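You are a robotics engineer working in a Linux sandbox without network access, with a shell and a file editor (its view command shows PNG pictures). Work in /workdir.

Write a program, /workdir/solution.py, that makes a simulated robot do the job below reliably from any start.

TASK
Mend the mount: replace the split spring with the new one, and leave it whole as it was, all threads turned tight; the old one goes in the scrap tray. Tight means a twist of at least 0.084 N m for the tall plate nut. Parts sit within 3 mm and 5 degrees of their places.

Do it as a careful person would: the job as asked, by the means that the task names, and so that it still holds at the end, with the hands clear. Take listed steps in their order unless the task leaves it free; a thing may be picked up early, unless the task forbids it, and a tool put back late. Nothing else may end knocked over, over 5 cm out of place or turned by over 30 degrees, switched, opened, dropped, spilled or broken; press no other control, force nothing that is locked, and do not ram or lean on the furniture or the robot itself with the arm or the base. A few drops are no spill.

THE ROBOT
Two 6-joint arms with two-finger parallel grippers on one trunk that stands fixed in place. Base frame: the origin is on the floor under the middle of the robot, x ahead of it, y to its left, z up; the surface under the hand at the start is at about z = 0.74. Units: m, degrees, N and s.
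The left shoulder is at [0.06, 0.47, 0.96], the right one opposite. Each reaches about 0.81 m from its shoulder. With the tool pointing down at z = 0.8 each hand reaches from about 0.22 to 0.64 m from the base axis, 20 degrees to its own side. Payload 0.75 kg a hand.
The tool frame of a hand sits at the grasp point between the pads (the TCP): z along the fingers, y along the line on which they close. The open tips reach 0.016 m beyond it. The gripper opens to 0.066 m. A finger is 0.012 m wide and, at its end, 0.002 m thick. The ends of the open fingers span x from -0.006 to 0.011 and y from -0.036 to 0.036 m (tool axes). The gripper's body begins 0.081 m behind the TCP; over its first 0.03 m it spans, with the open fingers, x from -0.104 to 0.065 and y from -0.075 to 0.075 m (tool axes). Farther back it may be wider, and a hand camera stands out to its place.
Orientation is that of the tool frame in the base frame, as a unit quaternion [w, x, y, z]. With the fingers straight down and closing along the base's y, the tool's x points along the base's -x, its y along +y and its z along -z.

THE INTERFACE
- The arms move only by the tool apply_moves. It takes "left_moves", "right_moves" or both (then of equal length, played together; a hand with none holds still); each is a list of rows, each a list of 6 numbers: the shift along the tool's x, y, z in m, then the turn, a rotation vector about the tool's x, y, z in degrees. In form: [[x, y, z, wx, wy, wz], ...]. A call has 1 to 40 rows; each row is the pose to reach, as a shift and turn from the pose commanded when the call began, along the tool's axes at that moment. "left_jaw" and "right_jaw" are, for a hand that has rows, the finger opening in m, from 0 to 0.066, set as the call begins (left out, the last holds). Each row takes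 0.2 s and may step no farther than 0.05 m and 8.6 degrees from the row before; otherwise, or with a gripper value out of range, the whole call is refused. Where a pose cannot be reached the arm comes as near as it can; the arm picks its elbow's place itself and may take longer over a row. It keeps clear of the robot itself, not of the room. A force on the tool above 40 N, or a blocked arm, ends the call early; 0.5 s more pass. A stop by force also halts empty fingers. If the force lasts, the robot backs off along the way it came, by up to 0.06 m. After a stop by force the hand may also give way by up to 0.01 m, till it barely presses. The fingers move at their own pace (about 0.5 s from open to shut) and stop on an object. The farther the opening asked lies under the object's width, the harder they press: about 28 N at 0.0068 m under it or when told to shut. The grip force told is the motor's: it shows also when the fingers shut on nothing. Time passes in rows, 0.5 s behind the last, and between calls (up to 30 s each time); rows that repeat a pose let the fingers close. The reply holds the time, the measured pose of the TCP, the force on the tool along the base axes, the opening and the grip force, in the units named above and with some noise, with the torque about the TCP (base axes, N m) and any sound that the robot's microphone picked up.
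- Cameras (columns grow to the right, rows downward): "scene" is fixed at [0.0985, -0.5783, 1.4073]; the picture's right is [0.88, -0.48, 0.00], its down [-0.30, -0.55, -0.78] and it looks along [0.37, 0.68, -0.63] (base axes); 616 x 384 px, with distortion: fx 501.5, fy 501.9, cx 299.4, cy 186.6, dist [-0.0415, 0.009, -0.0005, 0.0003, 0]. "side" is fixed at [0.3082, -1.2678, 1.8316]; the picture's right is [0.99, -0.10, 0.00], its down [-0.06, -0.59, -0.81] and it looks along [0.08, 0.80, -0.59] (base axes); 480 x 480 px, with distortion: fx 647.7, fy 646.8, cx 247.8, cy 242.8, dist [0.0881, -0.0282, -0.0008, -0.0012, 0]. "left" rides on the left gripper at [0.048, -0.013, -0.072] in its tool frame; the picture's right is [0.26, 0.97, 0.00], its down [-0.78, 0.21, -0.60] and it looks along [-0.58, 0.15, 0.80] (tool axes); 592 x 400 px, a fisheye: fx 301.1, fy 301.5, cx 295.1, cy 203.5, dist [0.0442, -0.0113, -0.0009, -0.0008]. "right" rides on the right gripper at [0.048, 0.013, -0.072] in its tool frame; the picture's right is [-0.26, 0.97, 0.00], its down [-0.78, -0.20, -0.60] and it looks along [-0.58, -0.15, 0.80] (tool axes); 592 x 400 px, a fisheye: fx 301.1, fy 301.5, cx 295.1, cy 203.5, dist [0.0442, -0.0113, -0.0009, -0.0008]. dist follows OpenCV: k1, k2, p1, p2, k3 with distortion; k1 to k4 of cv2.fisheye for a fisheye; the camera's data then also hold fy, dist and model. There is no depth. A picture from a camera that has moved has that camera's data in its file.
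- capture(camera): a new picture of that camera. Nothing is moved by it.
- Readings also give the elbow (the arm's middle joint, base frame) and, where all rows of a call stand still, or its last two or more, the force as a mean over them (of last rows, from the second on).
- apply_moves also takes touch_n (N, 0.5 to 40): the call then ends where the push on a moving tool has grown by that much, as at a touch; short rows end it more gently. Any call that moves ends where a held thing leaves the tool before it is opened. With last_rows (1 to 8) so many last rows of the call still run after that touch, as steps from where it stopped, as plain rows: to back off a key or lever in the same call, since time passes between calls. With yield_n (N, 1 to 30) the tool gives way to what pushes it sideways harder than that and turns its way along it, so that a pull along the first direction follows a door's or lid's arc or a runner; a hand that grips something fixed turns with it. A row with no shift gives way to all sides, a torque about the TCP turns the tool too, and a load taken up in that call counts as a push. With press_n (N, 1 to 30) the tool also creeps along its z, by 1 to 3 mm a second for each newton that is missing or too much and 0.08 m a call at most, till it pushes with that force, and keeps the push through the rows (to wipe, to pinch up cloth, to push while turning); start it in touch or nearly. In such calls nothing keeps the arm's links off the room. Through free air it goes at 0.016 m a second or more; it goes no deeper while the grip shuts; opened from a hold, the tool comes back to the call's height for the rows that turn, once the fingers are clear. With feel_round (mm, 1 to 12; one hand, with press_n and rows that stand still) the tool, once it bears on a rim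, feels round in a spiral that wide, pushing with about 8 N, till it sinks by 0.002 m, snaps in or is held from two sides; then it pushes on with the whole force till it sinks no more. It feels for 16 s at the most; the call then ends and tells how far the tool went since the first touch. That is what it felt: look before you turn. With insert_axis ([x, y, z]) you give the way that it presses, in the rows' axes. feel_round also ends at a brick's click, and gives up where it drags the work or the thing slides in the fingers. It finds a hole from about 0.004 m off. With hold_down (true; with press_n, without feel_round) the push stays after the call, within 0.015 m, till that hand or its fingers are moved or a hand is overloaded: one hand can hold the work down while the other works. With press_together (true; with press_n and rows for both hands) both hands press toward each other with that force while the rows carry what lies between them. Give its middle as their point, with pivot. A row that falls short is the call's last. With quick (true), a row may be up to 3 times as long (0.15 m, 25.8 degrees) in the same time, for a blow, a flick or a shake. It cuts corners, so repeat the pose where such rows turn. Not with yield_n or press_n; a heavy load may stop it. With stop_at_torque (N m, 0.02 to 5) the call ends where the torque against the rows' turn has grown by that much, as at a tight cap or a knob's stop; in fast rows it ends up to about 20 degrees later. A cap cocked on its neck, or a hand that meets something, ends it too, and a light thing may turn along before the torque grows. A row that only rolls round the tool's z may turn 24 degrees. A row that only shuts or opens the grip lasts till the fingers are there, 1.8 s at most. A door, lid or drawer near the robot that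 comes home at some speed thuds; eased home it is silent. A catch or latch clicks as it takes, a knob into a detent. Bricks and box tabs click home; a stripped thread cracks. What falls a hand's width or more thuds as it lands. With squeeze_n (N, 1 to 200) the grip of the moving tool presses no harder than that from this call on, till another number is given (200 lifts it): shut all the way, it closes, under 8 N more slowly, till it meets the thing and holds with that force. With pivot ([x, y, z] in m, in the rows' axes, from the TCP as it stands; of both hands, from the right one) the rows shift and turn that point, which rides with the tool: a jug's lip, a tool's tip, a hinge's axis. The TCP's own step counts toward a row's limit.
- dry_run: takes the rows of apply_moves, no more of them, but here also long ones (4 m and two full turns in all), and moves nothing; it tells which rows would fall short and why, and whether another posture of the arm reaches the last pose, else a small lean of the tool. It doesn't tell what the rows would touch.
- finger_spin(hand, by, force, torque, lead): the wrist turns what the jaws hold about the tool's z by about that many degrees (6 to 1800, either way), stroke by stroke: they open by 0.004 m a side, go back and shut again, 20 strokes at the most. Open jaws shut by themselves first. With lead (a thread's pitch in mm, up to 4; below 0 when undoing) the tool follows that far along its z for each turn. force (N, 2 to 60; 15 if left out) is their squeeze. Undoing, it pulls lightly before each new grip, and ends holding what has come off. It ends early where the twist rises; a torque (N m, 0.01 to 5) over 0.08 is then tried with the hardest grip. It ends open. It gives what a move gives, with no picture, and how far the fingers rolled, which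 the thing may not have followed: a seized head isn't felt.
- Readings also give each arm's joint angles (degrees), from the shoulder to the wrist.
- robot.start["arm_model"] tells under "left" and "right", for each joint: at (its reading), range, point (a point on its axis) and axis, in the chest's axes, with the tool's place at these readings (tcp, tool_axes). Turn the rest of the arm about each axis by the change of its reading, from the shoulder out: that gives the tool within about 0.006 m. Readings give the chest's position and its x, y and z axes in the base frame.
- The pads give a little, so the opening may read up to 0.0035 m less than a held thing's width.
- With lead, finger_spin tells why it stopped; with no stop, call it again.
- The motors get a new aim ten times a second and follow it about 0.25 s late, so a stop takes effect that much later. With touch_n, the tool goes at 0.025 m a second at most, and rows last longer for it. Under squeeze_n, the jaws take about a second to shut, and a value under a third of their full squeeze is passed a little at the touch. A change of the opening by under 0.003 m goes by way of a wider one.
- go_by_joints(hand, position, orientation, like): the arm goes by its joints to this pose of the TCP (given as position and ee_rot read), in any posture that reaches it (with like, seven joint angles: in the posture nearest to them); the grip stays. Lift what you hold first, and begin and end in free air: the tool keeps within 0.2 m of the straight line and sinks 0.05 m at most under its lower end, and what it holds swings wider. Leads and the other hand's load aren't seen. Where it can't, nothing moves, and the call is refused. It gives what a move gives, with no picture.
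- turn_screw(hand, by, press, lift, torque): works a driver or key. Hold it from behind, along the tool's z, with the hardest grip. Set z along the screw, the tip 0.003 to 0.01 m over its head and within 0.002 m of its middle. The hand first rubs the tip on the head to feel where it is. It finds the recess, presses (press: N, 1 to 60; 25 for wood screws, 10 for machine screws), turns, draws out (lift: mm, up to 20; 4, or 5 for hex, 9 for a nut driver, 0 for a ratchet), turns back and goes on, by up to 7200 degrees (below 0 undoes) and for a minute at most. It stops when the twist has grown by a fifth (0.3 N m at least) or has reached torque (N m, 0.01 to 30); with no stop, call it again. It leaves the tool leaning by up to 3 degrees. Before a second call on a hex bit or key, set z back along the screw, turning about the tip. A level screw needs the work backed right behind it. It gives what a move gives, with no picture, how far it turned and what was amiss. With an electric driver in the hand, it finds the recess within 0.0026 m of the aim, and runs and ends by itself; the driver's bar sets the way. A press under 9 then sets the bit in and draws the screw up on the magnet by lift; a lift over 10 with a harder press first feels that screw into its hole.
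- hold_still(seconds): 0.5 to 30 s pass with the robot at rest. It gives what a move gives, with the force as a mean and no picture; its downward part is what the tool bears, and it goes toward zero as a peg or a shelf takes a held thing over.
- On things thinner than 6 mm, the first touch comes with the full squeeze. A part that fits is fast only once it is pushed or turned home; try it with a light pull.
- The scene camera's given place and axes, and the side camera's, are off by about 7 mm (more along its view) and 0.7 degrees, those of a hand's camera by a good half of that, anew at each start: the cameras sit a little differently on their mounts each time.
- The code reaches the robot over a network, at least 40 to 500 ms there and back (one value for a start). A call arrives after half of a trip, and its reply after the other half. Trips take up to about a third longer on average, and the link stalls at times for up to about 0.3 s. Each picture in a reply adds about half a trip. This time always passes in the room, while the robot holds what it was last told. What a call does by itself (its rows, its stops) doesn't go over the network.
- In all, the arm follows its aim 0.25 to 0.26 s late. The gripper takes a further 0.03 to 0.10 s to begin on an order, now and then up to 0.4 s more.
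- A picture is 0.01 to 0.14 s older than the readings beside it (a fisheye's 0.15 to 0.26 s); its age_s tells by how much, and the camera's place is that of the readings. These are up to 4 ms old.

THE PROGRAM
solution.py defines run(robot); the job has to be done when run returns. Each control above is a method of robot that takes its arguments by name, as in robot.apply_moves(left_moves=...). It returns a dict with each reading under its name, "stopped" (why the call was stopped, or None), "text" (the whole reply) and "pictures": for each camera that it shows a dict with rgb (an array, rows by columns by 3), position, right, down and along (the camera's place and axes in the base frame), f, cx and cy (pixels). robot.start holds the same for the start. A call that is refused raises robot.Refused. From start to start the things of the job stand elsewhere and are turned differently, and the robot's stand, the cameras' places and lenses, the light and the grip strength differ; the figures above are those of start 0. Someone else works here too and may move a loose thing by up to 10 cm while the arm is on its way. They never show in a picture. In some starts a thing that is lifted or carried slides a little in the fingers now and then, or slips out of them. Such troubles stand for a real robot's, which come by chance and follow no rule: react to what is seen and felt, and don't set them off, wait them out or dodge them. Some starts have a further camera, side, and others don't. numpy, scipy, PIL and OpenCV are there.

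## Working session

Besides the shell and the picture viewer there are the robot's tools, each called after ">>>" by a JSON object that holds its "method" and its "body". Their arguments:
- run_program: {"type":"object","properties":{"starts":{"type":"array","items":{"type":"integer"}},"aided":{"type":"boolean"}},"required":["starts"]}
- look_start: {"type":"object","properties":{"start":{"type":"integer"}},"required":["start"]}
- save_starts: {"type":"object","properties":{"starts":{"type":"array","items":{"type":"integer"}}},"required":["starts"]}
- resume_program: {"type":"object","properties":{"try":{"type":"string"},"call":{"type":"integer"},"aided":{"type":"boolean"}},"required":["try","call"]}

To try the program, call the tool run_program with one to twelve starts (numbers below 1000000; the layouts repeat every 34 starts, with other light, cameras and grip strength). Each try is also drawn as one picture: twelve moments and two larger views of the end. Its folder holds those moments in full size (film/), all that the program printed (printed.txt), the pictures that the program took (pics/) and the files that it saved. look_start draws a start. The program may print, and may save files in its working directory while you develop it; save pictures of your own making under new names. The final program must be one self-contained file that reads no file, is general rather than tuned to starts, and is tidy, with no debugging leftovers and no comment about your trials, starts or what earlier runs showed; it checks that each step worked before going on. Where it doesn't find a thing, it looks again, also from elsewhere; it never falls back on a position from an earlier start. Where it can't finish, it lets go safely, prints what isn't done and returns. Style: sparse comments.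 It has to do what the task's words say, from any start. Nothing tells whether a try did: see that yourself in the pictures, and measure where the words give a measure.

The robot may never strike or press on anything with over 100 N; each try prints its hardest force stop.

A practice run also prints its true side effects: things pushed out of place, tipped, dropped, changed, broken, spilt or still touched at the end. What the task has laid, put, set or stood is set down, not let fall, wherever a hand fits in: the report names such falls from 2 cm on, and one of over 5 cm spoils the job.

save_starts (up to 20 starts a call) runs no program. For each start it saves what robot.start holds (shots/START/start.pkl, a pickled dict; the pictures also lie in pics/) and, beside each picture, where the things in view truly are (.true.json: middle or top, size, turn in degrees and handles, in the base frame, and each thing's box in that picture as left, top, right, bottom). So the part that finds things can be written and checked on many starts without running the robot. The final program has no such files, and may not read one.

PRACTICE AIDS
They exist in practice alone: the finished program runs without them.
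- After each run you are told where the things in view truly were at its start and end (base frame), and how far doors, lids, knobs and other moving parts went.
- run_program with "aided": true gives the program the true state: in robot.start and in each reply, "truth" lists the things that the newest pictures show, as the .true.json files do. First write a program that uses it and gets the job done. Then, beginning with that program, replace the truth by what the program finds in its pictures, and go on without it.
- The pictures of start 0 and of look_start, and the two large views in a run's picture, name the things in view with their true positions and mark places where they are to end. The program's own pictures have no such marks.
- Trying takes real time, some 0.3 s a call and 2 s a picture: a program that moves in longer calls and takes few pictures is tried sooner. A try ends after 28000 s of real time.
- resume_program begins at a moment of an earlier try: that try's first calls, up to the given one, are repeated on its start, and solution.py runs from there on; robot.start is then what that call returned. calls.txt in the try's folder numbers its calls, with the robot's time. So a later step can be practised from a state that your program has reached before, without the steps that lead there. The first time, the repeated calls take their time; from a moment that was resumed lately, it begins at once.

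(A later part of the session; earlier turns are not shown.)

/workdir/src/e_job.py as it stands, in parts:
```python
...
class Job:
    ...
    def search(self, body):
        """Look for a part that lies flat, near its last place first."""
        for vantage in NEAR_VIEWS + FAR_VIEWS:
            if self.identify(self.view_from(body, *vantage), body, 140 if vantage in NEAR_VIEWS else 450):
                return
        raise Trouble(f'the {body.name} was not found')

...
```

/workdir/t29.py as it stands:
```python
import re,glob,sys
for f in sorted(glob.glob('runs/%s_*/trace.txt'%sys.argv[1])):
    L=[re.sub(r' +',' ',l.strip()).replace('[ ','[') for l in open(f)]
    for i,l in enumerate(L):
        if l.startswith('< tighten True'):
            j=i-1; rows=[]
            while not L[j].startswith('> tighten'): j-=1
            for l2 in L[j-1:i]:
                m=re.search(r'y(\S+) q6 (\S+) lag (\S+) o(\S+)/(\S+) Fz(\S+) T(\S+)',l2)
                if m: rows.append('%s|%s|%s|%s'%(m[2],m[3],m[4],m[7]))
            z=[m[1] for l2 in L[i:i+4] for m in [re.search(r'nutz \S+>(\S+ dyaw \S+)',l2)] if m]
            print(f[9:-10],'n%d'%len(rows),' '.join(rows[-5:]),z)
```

```bash
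cd /workdir && sed -i 's/o(\\S+)\/(\\S+) Fz/o(\\S+)\/(\\S+) F\\S+ Fz/' t29.py && python t29.py 022 | cut -c1-170; sed -n 612,650p runs/022_start121/trace.txt | cut -c1-150
```

```text
start102 n5 -135|0.1|12.1|0.02 -121|0.2|12.1|0.05 -108|0.6|12.1|0.07 -94|1.4|12.2|0.17 -85|2.2|12.3|0.32 ['58.10 dyaw 5']
start102 n14 -14|0.5|11.9|0.04 0|0.2|11.9|0.07 14|0.7|12.0|0.01 27|1.0|12.0|0.16 40|2.0|12.5|0.25 ['58.06 dyaw 9']
start102 n5 -138|0.4|12.2|0.01 -124|0.3|12.2|0.05 -111|0.9|12.2|0.10 -97|1.1|12.2|0.18 -85|2.4|12.2|0.35 ['58.26 dyaw 8']
start102 n5 -139|0.1|12.0|0.01 -126|0.7|12.0|0.06 -111|0.4|12.0|0.06 -98|1.2|12.0|0.13 -87|2.1|12.0|0.26 ['58.19 dyaw 5']
start103 n6 -113|0.4|12.1|0.03 -99|0.8|12.1|0.08 -86|1.6|12.2|0.23 -80|1.9|12.5|0.28 -76|2.0|12.4|0.31 ['58.23 dyaw 7']
start103 n5 -123|0.5|12.0|0.04 -109|0.2|12.0|0.01 -96|0.7|12.0|0.08 -82|1.4|12.1|0.24 -74|2.1|12.0|0.30 ['58.33 dyaw 6']
start103 n5 -133|0.3|11.9|0.02 -119|0.3|11.9|0.00 -106|0.9|11.9|0.11 -92|1.4|11.9|0.23 -85|2.6|12.0|0.37 ['58.28 dyaw 2']
start103 n5 -132|0.6|12.4|0.04 -118|0.7|12.4|0.03 -104|0.7|12.3|0.05 -91|1.8|12.3|0.24 -86|2.4|12.3|0.30 ['58.20 dyaw 3']
start105 n4 -121|0.5|12.4|0.05 -108|0.9|12.4|0.07 -94|1.4|12.4|0.15 -85|2.2|12.4|0.31 ['58.24 dyaw 0']
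start105 n5 -124|0.3|11.9|-0.01 -110|0.6|11.9|0.00 -96|0.9|11.9|0.14 -83|1.8|12.0|0.25 -79|2.3|12.1|0.32 ['58.30 dyaw 3']
start105 n6 -118|0.4|12.1|-0.01 -105|0.8|12.1|0.06 -92|1.9|12.1|0.24 -88|1.8|12.1|0.26 -84|2.1|12.1|0.30 ['58.28 dyaw 3']
start105 n5 -135|0.5|12.0|-0.06 -121|0.4|12.0|-0.01 -107|0.7|12.0|0.04 -94|1.3|12.0|0.13 -84|2.4|12.0|0.34 ['58.17 dyaw 3']
start106 n8 -94|1.0|12.3|0.14 -81|1.4|12.3|0.18 -71|1.9|12.4|0.25 -67|1.7|12.9|0.26 -61|1.6|13.3|0.23 ['58.17 dyaw 14']
start106 n5 -130|0.5|12.2|0.06 -116|0.6|12.2|0.00 -103|0.8|12.2|0.04 -89|1.7|12.2|0.23 -84|2.1|12.5|0.28 ['58.46 dyaw 3']
start106 n9 -74|0.3|12.1|0.00 -60|0.3|12.1|0.01 -46|0.8|12.1|0.07 -33|1.3|12.1|0.17 -23|2.1|12.3|0.29 ['58.06 dyaw 8']
start106 n5 -137|0.4|12.3|0.07 -123|0.4|12.3|-0.02 -109|0.8|12.3|0.06 -96|1.6|12.3|0.19 -89|2.1|12.4|0.22 ['58.28 dyaw 4']
start108 n6 -125|0.5|11.8|0.03 -111|0.6|11.8|0.10 -98|1.1|11.8|0.17 -86|2.0|11.9|0.25 -83|2.1|11.9|0.32 ['58.07 dyaw 5']
start108 n7 -105|-0.1|12.0|0.07 -92|0.9|12.2|0.14 -79|1.8|12.2|0.29 -74|2.0|12.1|0.37 -71|2.0|12.3|0.34 ['58.29 dyaw 9']
start108 n16 17|0.6|11.9|0.03 31|0.4|11.9|0.01 45|0.7|11.9|0.07 58|1.4|12.0|0.20 67|2.1|12.2|0.31 ['58.07 dyaw 5']
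start108 n5 -134|0.5|12.3|0.00 -120|0.7|12.3|0.02 -106|0.7|12.4|0.07 -93|1.7|12.4|0.24 -87|2.2|12.5|0.30 ['58.17 dyaw 3']
start109 n5 -134|0.7|12.0|-0.01 -120|0.8|12.0|0.09 -107|1.1|12.0|0.10 -95|1.6|12.0|0.14 -88|2.1|12.1|0.27 ['58.27 dyaw 4']
start109 n8 -93|0.7|12.4|-0.01 -80|1.3|12.4|0.10 -70|2.0|12.4|0.18 -67|2.1|12.5|0.20 -64|2.5|12.6|0.33 ['58.29 dyaw 5']
start109 n7 -108|1.2|12.0|0.11 -97|1.7|12.0|0.15 -92|2.0|12.1|0.22 -89|1.9|12.4|0.27 -86|2.2|12.7|0.36 ['58.35 dyaw 6']
start109 n5 -135|0.5|12.3|0.00 -121|0.7|12.3|0.02 -107|0.9|12.3|-0.02 -94|1.5|12.3|0.14 -87|2.1|12.4|0.30 ['58.20 dyaw 3']
start110 n5 -125|0.1|12.0|0.07 -111|0.3|12.0|-0.01 -98|1.0|12.0|0.11 -85|1.7|12.3|0.28 -80|2.1|12.3|0.31 ['58.12 dyaw 6']
start110 n5 -125|0.2|12.0|0.05 -112|0.5|12.0|0.05 -98|0.9|12.0|0.12 -85|1.9|12.1|0.28 -81|2.3|12.4|0.32 ['58.07 dyaw 5']
start110 n2 -138|-0.3|11.9|-0.07 -126|2.4|12.4|0.34 ['58.13 dyaw 7']
start110 n10 -64|0.6|12.4|0.03 -50|0.5|12.4|0.02 -36|1.3|12.4|0.12 -27|2.0|12.4|0.19 -24|2.2|12.4|0.31 ['58.13 dyaw 5']
start114 n6 -117|0.3|12.3|0.07 -103|0.7|12.3|0.12 -90|1.3|12.4|0.24 -80|1.7|12.7|0.28 -74|1.4|13.2|0.23 ['58.29 dyaw 11']
start114 n6 -113|0.3|12.2|0.02 -100|0.6|12.2|0.06 -86|1.3|12.3|0.16 -76|1.8|12.9|0.26 -71|1.5|13.1|0.29 ['58.44 dyaw 12']
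start114 n7 -104|0.7|12.4|0.08 -90|1.2|12.4|0.14 -80|1.9|12.4|0.28 -75|1.5|12.4|0.17 -67|1.7|13.3|0.23 ['57.90 dyaw 14']
start114 n7 -106|0.8|12.2|0.10 -93|1.8|12.2|0.20 -88|1.8|12.7|0.26 -82|1.5|12.7|0.21 -74|1.5|13.3|0.17 ['58.15 dyaw 16']
start114 n2 -149|0.5|12.5|0.03 -136|1.7|13.4|0.24 ['57.98 dyaw 14']
start121 n7 -106|1.0|12.5|0.12 -93|1.3|12.5|0.16 -83|1.7|12.4|0.25 -77|1.4|13.0|0.23 -67|1.4|13.6|0.16 ['58.02 dyaw 10']
start121 n2 -150|-0.5|12.5|-0.08 -138|2.0|12.5|0.28 ['57.92 dyaw 8']
start121 n6 -123|0.5|12.4|0.05 -109|0.5|12.4|0.04 -96|0.7|12.4|0.10 -83|1.7|12.6|0.24 -77|1.8|13.1|0.29 ['58.47 dyaw 10']
start121 n6 -122|0.3|12.1|0.02 -109|0.7|12.1|0.11 -95|1.1|12.1|0.17 -83|1.5|12.5|0.21 -75|1.2|13.1|0.17 ['57.80 dyaw 16']
start121 n2 -150|-0.3|12.3|-0.01 -138|1.7|13.3|0.28 ['57.94 dyaw 14']
start121 n7 -109|0.5|12.2|0.04 -96|1.3|12.2|0.19 -86|1.8|12.4|0.26 -81|1.5|12.5|0.26 -73|1.5|13.7|0.17 ['57.98 dyaw 17']
start121 n2 -148|0.2|12.0|0.05 -135|1.5|13.5|0.22 ['57.87 dyaw 16']
start125 n6 -120|0.6|11.9|0.06 -106|0.8|11.9|0.05 -93|1.4|11.9|0.16 -84|1.9|11.9|0.34 -81|2.3|12.0|0.37 ['58.44 dyaw 6']
start125 n5 -136|0.4|12.1|0.03 -122|0.1|12.1|-0.03 -108|0.3|12.1|0.02 -95|1.3|12.0|0.09 -85|2.1|12.1|0.31 ['58.17 dyaw 4']
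start125 n5 -132|0.6|12.3|0.03 -118|0.7|12.3|0.04 -104|0.9|12.3|0.07 -91|1.6|12.3|0.16 -85|2.1|12.5|0.30 ['58.33 dyaw 3']
start125 n5 -134|0.5|12.0|0.07 -120|0.5|12.0|0.04 -106|0.8|12.0|0.06 -93|1.1|12.0|0.13 -82|2.3|12.3|0.31 ['58.22 dyaw 5']
start127 n5 -134|0.4|12.0|0.03 -120|0.5|12.0|0.01 -106|0.9|12.0|0.09 -93|1.4|12.0|0.21 -85|2.6|12.1|0.34 ['58.54 dyaw 5']
start127 n5 -134|0.3|12.2|0.02 -120|0.5|12.2|0.04 -106|0.7|12.2|0.02 -93|1.5|12.2|0.21 -86|2.4|12.3|0.38 ['58.35 dyaw 2']
start127 n6 -123|0.5|12.2|0.04 -109|0.8|12.5|0.11 -96|1.5|12.5|0.20 -89|1.9|12.6|0.29 -85|2.5|12.6|0.38 ['58.20 dyaw 4']
start127 n6 -120|0.5|12.3|-0.01 -107|0.8|12.3|0.06 -93|1.5|12.3|0.18 -86|1.9|12.3|0.27 -83|2.3|12.4|0.30 ['58.17 dyaw 4']
start135 n5 -134|0.3|12.2|0.08 -120|0.7|12.2|0.06 -107|1.0|12.2|0.09 -93|1.3|12.2|0.20 -84|2.1|12.2|0.28 ['58.42 dyaw 4']
start135 n6 -117|0.2|12.3|0.01 -103|0.5|12.3|0.05 -90|1.3|12.0|0.20 -80|1.8|12.5|0.29 -75|1.3|13.2|0.22 ['58.19 dyaw 13']
start135 n7 -97|0.5|12.5|0.09 -84|1.0|12.5|0.15 -71|1.9|12.6|0.33 -67|1.6|12.9|0.22 -60|1.3|13.3|0.15 ['58.04 dyaw 16']
start135 n2 -134|0.6|12.6|0.13 -120|1.3|13.6|0.21 ['58.11 dyaw 16']
start135 n6 -117|0.1|12.3|0.05 -103|0.7|12.3|0.10 -90|1.6|12.3|0.21 -83|1.4|12.5|0.26 -73|1.0|13.2|0.20 ['58.00 dyaw 16']
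start135 n2 -148|-0.2|12.3|-0.04 -136|2.1|13.1|0.27 ['58.05 dyaw 12']
  #466 LOOK corr [ 0.3 -0.3  0.1  0.1 -0.1 -0.5] mo104/174 nu69/76  nutz 58.10>58.11 dyaw 3
  #467 trim r t[-21.2 -45.5  64.9] y12.4 q6 -137 lag -0.3 o23.1/0 F0,0 Fz0 T-0.05
  #468 trim r t[-21.1 -45.9  64.8] y12.2 q6 -137 lag 0.0 o23.1/0 F-1,-2 Fz2 T-0.01
  #469 trim r t[-21.  -45.7  64.4] y12.2 q6 -137 lag 0.2 o23.1/0 F1,2 Fz3 T0.01
  #470 trim r t[-21.7 -45.9  63.3] y12.1 q6 -136 lag 0.2 o23.1/0 F1,2 Fz3 T0.06
  #471 roll r t[-21.7 -46.3  62.3] y8.7 q6 -133 lag 0.2 o12.5/26 F-3,-5 Fz5 T0.03
  > tighten (right) t=765
   #472 roll r t[-21.7 -46.   62.3] y-4.9 q6 -119 lag 0.5 o12.5/25 F-5,-4 Fz4 T0.05
   #473 roll r t[-21.7 -45.5  62.6] y-18.4 q6 -106 lag 1.0 o12.5/26 F-3,-5 Fz2 T0.12
   #474 roll r t[-21.7 -45.1  62.6] y-31.8 q6 -93 lag 1.3 o12.5/26 F4,5 Fz4 T0.16
   #475 roll r t[-22.  -44.9  62.4] y-41.4 q6 -83 lag 1.7 o12.4/26 F-5,-9 Fz0 T0.25
   #476 roll r t[-21.9 -44.5  62.2] y-47.5 q6 -77 lag 1.4 o13.0/26 F6,9 Fz6 T0.23
   #477 roll r t[-21.6 -44.4  62. ] y-57.3 q6 -67 lag 1.4 o13.6/26 F6,7 Fz4 T0.16
  < tighten True
  #478 roll r t[-22.6 -48.2  59.7] y0.6 q6 -125 lag -0.5 o22.6/0 F0,0 Fz1 T0.01
  #479 LOOK corr [-0.1  0.1  0.1  0.   0.1  0.4] mo72/120 nu49/65  nutz 58.09>58.02 dyaw 10
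  #480 trim r t[-21.  -45.4  62.9] y11.0 q6 -135 lag -0.2 o22.6/0 F-7,-10 Fz1 T-0.03
  #481 roll r t[-20.8 -45.8  63. ] y11.2 q6 -135 lag 0.0 o13.2/26 F-8,-12 Fz0 T0.06
  > tighten (right) t=775
   #482 roll r t[-19.1 -45.9  63. ] y-1.6 q6 -122 lag 1.2 o13.7/26 F-5,-6 Fz-0 T0.14
   #483 roll r t[-19.3 -46.1  63. ] y-13.7 q6 -110 lag 0.7 o13.7/26 F1,2 Fz4 T0.11
   #484 roll r t[-18.3 -46.9  63.1] y-28.5 q6 -96 lag -0.0 o12.6/26 F2,1 Fz5 T-0.01
   #485 roll r t[-17.9 -47.7  62.8] y-41.5 q6 -83 lag 1.0 o12.3/26 F4,3 Fz5 T0.10
   #486 roll r t[-17.2 -49.4  62.7] y-55.2 q6 -69 lag 1.2 o11.7/26 F-4,-8 Fz4 T0.16
   #487 roll r t[-17.6 -51.4  62.5] y-67.8 q6 -57 lag 0.5 o9.9/26 F2,-0 Fz10 T0.05
   #488 roll r t[-18.3 -52.8  62.3] y-81.3 q6 -43 lag 1.0 o8.3/26 F-2,-4 Fz11 T0.14
  < tighten False
  #489 roll r t[-20.4 -44.9  62.4] y37.5 q6 -161 lag -0.6 o22.4/0 F-4,-6 Fz1 T0.03
  #490 LOOK corr [ 0.6 -0.4 -0.  -0.1  0.1  0.6] mo123/158 nu55/72  nutz 58.09>57.62 dyaw -11
  #491 trim r t[-20.8 -47.3  62.1] y26.9 q6 -150 lag 0.0 o22.4/0 F-0,-1 Fz2 T0.01
  #492 roll r t[-21.  -46.9  62.1] y26.4 q6 -150 lag -0.5 o12.5/25 F-3,-3 Fz1 T-0.08
  > tighten (right) t=787
   #493 roll r t[-20.3 -46.2  62.3] y14.9 q6 -138 lag 2.0 o12.5/26 F-5,-8 Fz0 T0.28
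  < tighten True
  #494 roll r t[-21.1 -46.9  62.4] y12.6 q6 -136 lag -0.3 o22.7/0 F-2,-3 Fz1 T-0.02
  #495 LOOK corr [-0.4  0.1 -0.1  0.2 -0.1  1.3] mo91/155 nu65/74  nutz 58.00>57.92 dyaw 8
  #496 trim r t[-22.  -47.1  62.2] y21.0 q6 -143 lag -0.5 o22.7/0 F-3,-4 Fz1 T-0.03
  #497 move r t[-22.9 -48.6  86.8] y21.1 q6 -143 lag -0.3 o22.7/0 F0,1 Fz-6 T0.00
 > screw_on (nut[-112.  -85.   -0.], (20.0, -46.0)) t=792
```

```bash
cd /workdir && grep -n "put_on\|!!\|recover\|HUNT\|retrieve" runs/022_start114/trace.txt | cut -c1-220 | head -40
```

```text
421: > put_on (new spring[ 116. -216.    9.], [ 0.  0. 46.]) t=586
443:  !!#337 apply_moves t=608.6 stopped=stopped in row 11 (right hand): the held thing left the tool; the commanded pose is now the measured one | 
445: > recover (new spring[ 32. -63.   0.]) t=610
452:  HUNT new spring [  67.1 -125.2   16.6] n [  3. -22.  98.] x [-5. 97. 22.] rating 0.74
453: > put_on (new spring[  67. -125.   14.], [ 0.  0. 46.]) t=625
458:    > retrieve (new spring[  67. -125.   14.]) t=625
548:   !!#416 apply_moves t=744.5 stopped=stopped in row 1 (right hand): the held thing left the tool; the commanded pose is now the measured one | 
550: > recover (new spring[ 1. -2.  0.]) t=746
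557:  HUNT new spring [ 0.2  0.6 58. ] n [ 2. 18. 98.] x [ -0.  98. -18.] rating 0.76
558: > put_on (new spring[ 0.  0. 55.], [ 0.  0. 46.]) t=761
563:    > retrieve (new spring[ 0.  0. 55.]) t=761
655:  !!#498 apply_moves t=902.0 stopped=stopped in row 7 (left hand): the held thing left the tool; the commanded pose is now the measured one | 
657: > recover (new spring[ 86. 138.   0.]) t=903
664:  HUNT new spring [ 95.2 146.9  13.1] n [-1. 18. 98.] x [ -4.  98. -18.] rating 0.92
665: > put_on (new spring[ 95. 146.  10.], [ 0.  0. 46.]) t=917
670:    > retrieve (new spring[ 95. 146.  10.]) t=917
748: > put_on (plate[-100. -162.   -0.], [  0. -46.  52.]) t=1011
801: > put_on (plate[-124.  141.    0.], [ 0. 46. 52.]) t=1060
```

```bash
cd /workdir && sed -n 421,447p runs/022_start114/trace.txt | cut -c1-170; echo ...; sed -n 500,550p runs/022_start114/trace.txt | cut -c1-170; echo ...; sed -n 625,657p runs/022_start114/trace.txt | cut -c1-170
```

```text
 > put_on (new spring[ 116. -216.    9.], [ 0.  0. 46.]) t=586
  > fetch (new spring[ 116. -216.    9.], [ 0.  0. 46.]) t=586
   > pick (new spring[ 116. -216.    9.], [ 0.  0. 46.]) t=586
    > plan (new spring[ 116. -216.    9.], [ 0.  0. 46.], (left, right), 0) t=586
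    < plan (right, [-5.  0. 11.])
    > reach_for (right, new spring[ 116. -216.    9.], [-5.  0. 11.]) t=586
     #325 move l t[-179.8  262.6  245. ] y178.7 q6 -44 lag -0.5 o66.2/0 F2,-0 Fz-4 T-0.03
     #326 move r t[ 111.7 -223.    88.3] y91.1 q6 113 lag 0.5 o65.8/0 F-12,-6 Fz0 T0.03
     #327 LOOK corr [ 0.   0.  -0.4  0.7 -0.4  0.3] mo23/23 ne113/115 NOMOUNT 
     #328 move r t[ 120.8 -218.1   33. ] y91.4 q6 113 lag 0.0 o65.8/0 F-3,-1 Fz2 T-0.02
     #329 LOOK corr [ 0.   0.  -0.2  0.6 -0.8  0. ] ne116/117 NOMOUNT 
     #330 move r t[ 120.7 -218.2   22.2] y90.9 q6 113 lag 0.2 o65.8/0 F-7,-4 Fz3 T0.00
     #331 move r t[ 122.5 -216.6    5.2] y91.2 q6 113 lag -0.2 o65.8/0 F-5,-3 Fz3 T-0.01
     #332 trim r t[ 120.1 -216.6    3.1] y91.4 q6 113 lag 0.1 o65.8/0 F-9,-6 Fz2 T0.00
    < reach_for True
    #333 jaws r t[ 119.3 -217.     3.2] y91.2 q6 113 lag -0.1 o57.0/24 F-11,-6 Fz3 T-0.03
   < pick right
   > lift (right) t=602
    #334 move r H[ 119.6 -214.3   17.2] y91.4 q6 113 lag 0.3 o57.0/24 F10,5 Fz-6 T0.00
    #335 move r H[ 120.3 -215.9   28.3] y91.0 q6 113 lag 0.1 o57.0/24 F9,4 Fz-6 T0.01
    #336 move r H[ 116.4 -215.4   35.3] y91.4 q6 113 lag -0.2 o57.0/24 F0,0 Fz-6 T0.02
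  < fetch right
  !!#337 apply_moves t=608.6 stopped=stopped in row 11 (right hand): the held thing left the tool; the commanded pose is now the measured one | 
 #338 move r t[ 33.8 -67.2 117.9] y90.1 q6 134 lag 0.0 o0.1/18 F1,0 Fz-6 T-0.01
 > recover (new spring[ 32. -63.   0.]) t=610
  #339 move r t[ -0.3 -98.4 147.3] y-132.3 q6 -1 lag -0.3 o66.0/0 F8,8 Fz-1 T-0.05
  #340 LOOK corr [-1.5  1.9  0.3  0.2  1.1  1.4] mo271/476 
...
    < reach_for True
    #381 jaws r t[ -65.8 -265.     7.6] y91.1 q6 111 lag 1.2 o0.1/18 F3,3 Fz-6 T0.07
    #382 jaws r t[ -65.5 -265.7    7.6] y91.0 q6 111 lag 0.7 o65.6/0 F2,2 Fz-5 T0.06
    > plan (new spring[ -69. -265.   -0.], [ 0.  0. 46.], (left, right), 30) t=702
    < plan (right, [-5.  0. 10.])
    > reach_for (right, new spring[ -69. -265.   -0.], [-5.  0. 10.]) t=702
     #383 move r t[ -66.3 -266.1  103.9] y91.2 q6 117 lag 0.6 o65.6/0 F-1,-0 Fz-6 T-0.02
     #384 move r t[ -68.8 -269.1   99.8] y90.7 q6 117 lag 0.7 o65.6/0 F-8,-4 Fz-1 T-0.06
     #385 LOOK corr [0.  0.  0.8 0.2 0.2 0. ] ne120/136 NOMOUNT 
     #386 move r t[ -64.  -268.4   24.9] y90.3 q6 114 lag 0.2 o65.6/0 F2,1 Fz4 T0.10
     #387 LOOK corr [ 0.   0.  -0.5 -0.4 -0.6 -0. ] ne118/122 NOMOUNT 
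     #388 move r t[ -69.5 -268.5   12.7] y91.1 q6 112 lag 0.6 o65.6/0 F1,3 Fz4 T0.07
     #389 move r t[ -70.6 -269.3    6.7] y91.1 q6 111 lag 0.7 o65.6/0 F-0,-0 Fz4 T0.11
     #390 move r t[ -68.4 -268.4    2.3] y90.7 q6 111 lag 0.7 o65.6/0 F-4,-2 Fz3 T-0.03
     #391 move r t[ -67.7 -268.4    0.9] y90.5 q6 112 lag -0.1 o65.3/0 F-5,-3 Fz9 T0.03
     #392 relax r t[ -65.  -264.7    7.2] y90.6 q6 111 lag 0.8 o65.9/0 F2,2 Fz-6 T0.04
    < reach_for True
    #393 jaws r t[ -63.4 -264.8    8.2] y90.3 q6 111 lag 0.5 o0.0/17 F4,2 Fz-5 T0.01
    #394 jaws r t[ -63.2 -264.4    8.5] y90.4 q6 111 lag 0.7 o65.7/0 F2,2 Fz-4 T0.09
    > plan (new spring[ -69. -266.   -0.], [ 0.  0. 46.], (left, right), 45) t=717
    < plan (right, [-5.  0. 10.])
    > reach_for (right, new spring[ -69. -266.   -0.], [-5.  0. 10.]) t=717
     #395 move r t[ -63.7 -266.7  104.1] y90.7 q6 116 lag 1.2 o65.7/0 F-0,0 Fz-6 T-0.04
     #396 move r t[ -67.6 -269.4  100.1] y90.3 q6 117 lag 0.4 o65.7/0 F-5,-3 Fz-0 T-0.07
     #397 LOOK corr [0.  0.  0.8 0.1 0.3 0. ] ne121/136 NOMOUNT 
     #398 move r t[ -64.8 -268.4   24.4] y90.5 q6 113 lag 0.4 o65.7/0 F2,1 Fz4 T0.08
     #399 LOOK corr [ 0.   0.  -0.3 -0.  -0.4 -0. ] ne114/121 NOMOUNT 
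     #400 move r t[ -68.8 -268.8   12.3] y90.2 q6 113 lag -0.1 o65.7/0 F2,1 Fz3 T0.06
     #401 move r t[ -71.1 -269.7    5.8] y90.3 q6 112 lag 0.1 o65.7/0 F-6,-4 Fz3 T0.09
     #402 move r t[ -67.4 -269.     1.9] y90.5 q6 111 lag 1.0 o65.7/0 F-6,-3 Fz3 T0.10
     #403 move r t[ -66.5 -268.4    0.9] y90.2 q6 112 lag 0.8 o65.6/0 F-6,-4 Fz7 T-0.06
     #404 move r t[ -65.1 -267.6    0.7] y90.9 q6 110 lag 1.4 o65.9/0 F-0,-4 Fz14 T0.18
     #405 relax r t[ -63.6 -266.     5.4] y91.0 q6 110 lag 0.4 o65.8/0 F1,-1 Fz-6 T-0.03
    < reach_for True
    #406 jaws r t[ -62.7 -264.6    6.5] y90.9 q6 110 lag 0.8 o57.0/24 F4,2 Fz-1 T-0.01
   < pick right
   > lift (right) t=731
    #407 move r H[ -61.7 -265.7   13.5] y90.6 q6 111 lag 0.5 o57.0/24 F2,2 Fz-6 T0.00
    #408 move r H[ -62.8 -265.6   22.5] y90.6 q6 112 lag 0.6 o57.0/24 F1,0 Fz-8 T-0.07
    #409 move r H[ -63.6 -266.    32.6] y90.6 q6 112 lag 1.0 o57.0/24 F-1,0 Fz-7 T-0.05
  < fetch right
  #410 move r H[-0.2 -4.1 76.4] y89.7 q6 141 lag 0.2 o57.0/24 F-12,-13 Fz-1 T-0.03
  #411 LOOK corr [1.8 2.7 2.3 0.7 1.9 0.6] mo143/158 grip [2.1 0.2 0.2] G[-0.2 22.3] H[ 0.7  0.9 78.8]
  > present (right, [ 0.  0. 66.]) t=739
   #412 move r H[ 2.8  1.2 81.3] y89.7 q6 141 lag -0.1 o57.0/24 F14,16 Fz-2 T0.03
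   #413 LOOK corr [ 0.3 -0.2 -0.8 -0.1  0.2 -0.1] mo143/163 grip [-0.2  0.  -1.8] G[-0.3 22.4] H[ 3.   0.7 80.4]
   #414 move r H[-0.1  0.3 70.3] y89.7 q6 140 lag -0.6 o57.0/24 F14,17 Fz-3 T0.03
   #415 LOOK corr [ 0.2 -0.   0.6  0.  -0.1 -0.1] mo135/155 grip [-0.8  0.5 -7.4] G[-1.1 22.9] H[ 0.1 -0.4 70.3]
   !!#416 apply_moves t=744.5 stopped=stopped in row 1 (right hand): the held thing left the tool; the commanded pose is now the measured one | 
 #417 move r t[  1.2  -1.5 106.3] y90.6 q6 140 lag -0.2 o0.0/19 F-1,-0 Fz-6 T-0.04
 > recover (new spring[ 1. -2.  0.]) t=746
...
    #476 move l H[129.6 214.   -1. ] y91.1 q6 59 lag 0.0 o57.4/24 F9,-3 Fz6 T0.03
    #477 move l H[129.7 213.9  -1.3] y91.1 q6 59 lag 0.1 o57.4/24 F-9,5 Fz8 T0.01
    #478 relax l H[129.9 214.   -1.2] y90.9 q6 59 lag -0.1 o57.4/24 F-12,7 Fz2 T0.06
    #479 jaws l t[129.9 211.8  -0.9] y90.8 q6 59 lag -0.2 o65.8/0 F-13,7 Fz2 T0.01
    #480 move l t[127.6 212.6  20.2] y90.9 q6 59 lag 0.0 o65.8/0 F2,-2 Fz-4 T-0.03
    #481 LOOK corr [-0.3 -0.3  1.2 -0.1  0.   0.2] mo111/158 ne113/113 
   > pick (new spring[129. 214.   0.], [ 0.  0. 46.]) t=874
    > plan (new spring[129. 214.   0.], [ 0.  0. 46.], (left, right), 0) t=874
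    < plan (left, [ 6.  0. 10.])
    > reach_for (left, new spring[129. 214.   0.], [ 6.  0. 10.]) t=874
     #482 move l t[127.3 211.8 101.9] y91.0 q6 60 lag 0.0 o65.8/0 F4,-2 Fz-5 T-0.01
     #483 move l t[129.3 217.6 104. ] y-88.8 q6 -114 lag -0.1 o65.8/0 F16,-7 Fz-1 T-0.06
     #484 LOOK corr [-3.5 -0.6  2.3  0.3 -2.2  0.3] mo65/76 ne132/141 
     #485 move l t[125.9 215.6  23.8] y-88.6 q6 -112 lag -0.2 o65.8/0 F-11,4 Fz1 T-0.13
     #486 LOOK corr [ 0.   0.  -0.5  0.2  0.5 -0. ] ne114/116 NOMOUNT 
     #487 move l t[124.6 214.3  14.4] y-88.8 q6 -112 lag 0.2 o65.8/0 F-0,-0 Fz4 T-0.03
     #488 move l t[124.6 214.2   8.2] y-89.1 q6 -111 lag 0.0 o65.8/0 F0,-1 Fz3 T-0.01
     #489 move l t[123.8 216.3   1.3] y-89.0 q6 -111 lag -0.2 o65.8/0 F3,-1 Fz3 T-0.05
     #490 move l t[125.6 215.9   0.5] y-89.0 q6 -111 lag -0.2 o65.8/0 F-12,6 Fz4 T-0.01
     #491 move l t[125.6 215.9   0.4] y-88.9 q6 -111 lag 0.4 o65.8/0 F-13,7 Fz8 T-0.01
     #492 relax l t[126.4 215.2   0.7] y-88.9 q6 -111 lag 0.1 o65.8/0 F-13,6 Fz3 T0.06
    < reach_for True
    #493 jaws l t[126.3 215.    0.8] y-88.9 q6 -111 lag 0.2 o57.2/24 F-0,1 Fz5 T-0.04
   < pick left
   > lift (left) t=895
    #494 move l H[123.6 213.4   0.5] y91.2 q6 -112 lag 0.2 o57.2/24 F7,-3 Fz-7 T0.06
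    #495 move l H[125.2 212.3  10.6] y90.8 q6 -111 lag -0.0 o57.2/24 F10,-4 Fz-5 T-0.02
    #496 move l H[127.  212.7  19.9] y91.3 q6 -112 lag -0.3 o57.2/24 F7,-3 Fz-7 T0.05
    #497 move l H[125.6 212.6  29.6] y91.2 q6 -112 lag -0.1 o57.2/23 F4,-1 Fz-6 T0.03
  < fetch left
  !!#498 apply_moves t=902.0 stopped=stopped in row 7 (left hand): the held thing left the tool; the commanded pose is now the measured one | 
 #499 move l t[ 86.9 143.4 100.9] y-89.3 q6 -121 lag -0.2 o0.1/17 F2,-1 Fz-6 T0.03
 > recover (new spring[ 86. 138.   0.]) t=903
```

```bash
cd /workdir && cat > t40.py <<'E'
import re,glob,sys,numpy as np
rows=[]
for f in sorted(glob.glob('runs/02[12]_*/trace.txt')+glob.glob('runs/019_*/trace.txt')):
    L=[re.sub(r' +',' ',l.strip()).replace('[ ','[') for l in open(f)]
    prev=None
    for i,l in enumerate(L):
        m=re.match(r'#(\d+) (\w+) ([lr]) ([tH])\[(\S+) (\S+) (\S+?) ?\].* o(\S+)/.*Fz(\S+)',l)
        if m:
            cur=(m[2],m[3],m[4],float(m[5]),float(m[6]),float(m[7]),float(m[8]),float(m[9]))
            if m[2]=='relax' and prev and m[4]=='t':
                m2=re.search(r' o(\S+)/',L[i+2]) or re.search(r' o(\S+)/',L[i+1])
                rows.append((cur[5]-prev[5],f[5:-10],m[1],cur[1],cur[3],cur[4],prev[7],cur[7],m2 and m2[1]))
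            prev=cur
d=np.array([r[0] for r in rows]); print(len(d),np.histogram(d,[-9,0,1,2,3,4,6,20])[0])
for r in sorted(rows)[-25:]: print(r)
E
python t40.py
```

```text
387 [224 128  18   8   3   4   2]
(1.3, '019_start80', '495', 'r', -99.6, -139.7, 3.0, -1.0, '12.1')
(1.3, '019_start92', '538', 'r', -106.9, -61.7, 10.0, 1.0, '12.2')
(1.5, '019_start85', '267', 'r', 4.4, -44.3, 10.0, 2.0, '22.9')
(1.5, '019_start85', '680', 'l', -106.3, 72.5, 12.0, 2.0, '12.0')
(1.5, '019_start96', '421', 'r', -94.3, -145.1, 4.0, -1.0, '12.1')
(1.5, '021_start41', '684', 'l', -116.5, 172.7, 10.0, -6.0, '22.9')
(1.7999999999999972, '019_start89', '251', 'r', 3.5, -44.9, 11.0, 1.0, '23.1')
(1.8, '022_start127', '603', 'l', -110.6, 66.4, 14.0, 2.0, '12.1')
(2.1, '022_start103', '377', 'l', 141.7, 199.0, 5.0, -1.0, '57.2')
(2.1999999999999993, '019_start90', '414', 'r', -50.8, 22.9, 8.0, 0.0, '65.7')
(2.2, '022_start103', '619', 'r', -99.2, -133.7, 13.0, 0.0, '12.0')
(2.3, '022_start103', '755', 'l', -106.2, 66.8, 13.0, 0.0, '12.1')
(2.3000000000000003, '019_start89', '692', 'l', -104.3, 72.0, 12.0, 4.0, '11.9')
(2.4000000000000004, '019_start92', '475', 'r', -108.3, -23.7, 14.0, 2.0, '11.9')
(2.9, '019_start92', '684', 'l', -100.8, 69.4, 8.0, 2.0, '12.2')
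(2.9, '022_start103', '831', 'l', -104.6, 36.2, 10.0, 1.0, '12.3')
(3.0, '022_start103', '692', 'l', -106.1, 25.9, 10.0, -0.0, '12.5')
(3.3, '022_start103', '793', 'l', -107.1, 40.9, 11.0, 1.0, '12.2')
(3.9000000000000004, '021_start41', '656', 'l', -91.4, 149.7, 12.0, -5.0, '57.6')
(4.0, '019_start96', '475', 'r', -93.1, -143.2, 5.0, -0.0, '12.1')
(4.7, '022_start114', '405', 'r', -63.6, -266.0, 14.0, -6.0, '57.0')
(4.800000000000001, '019_start90', '447', 'r', -53.4, 15.2, 9.0, 2.0, '66.0')
(5.300000000000001, '019_start90', '480', 'r', 50.0, 23.4, 8.0, 2.0, '65.9')
(6.3, '022_start114', '392', 'r', -65.0, -264.7, 9.0, -6.0, '0.0')
(6.8999999999999995, '022_start114', '380', 'r', -66.3, -264.9, 9.0, -6.0, '0.1')
```

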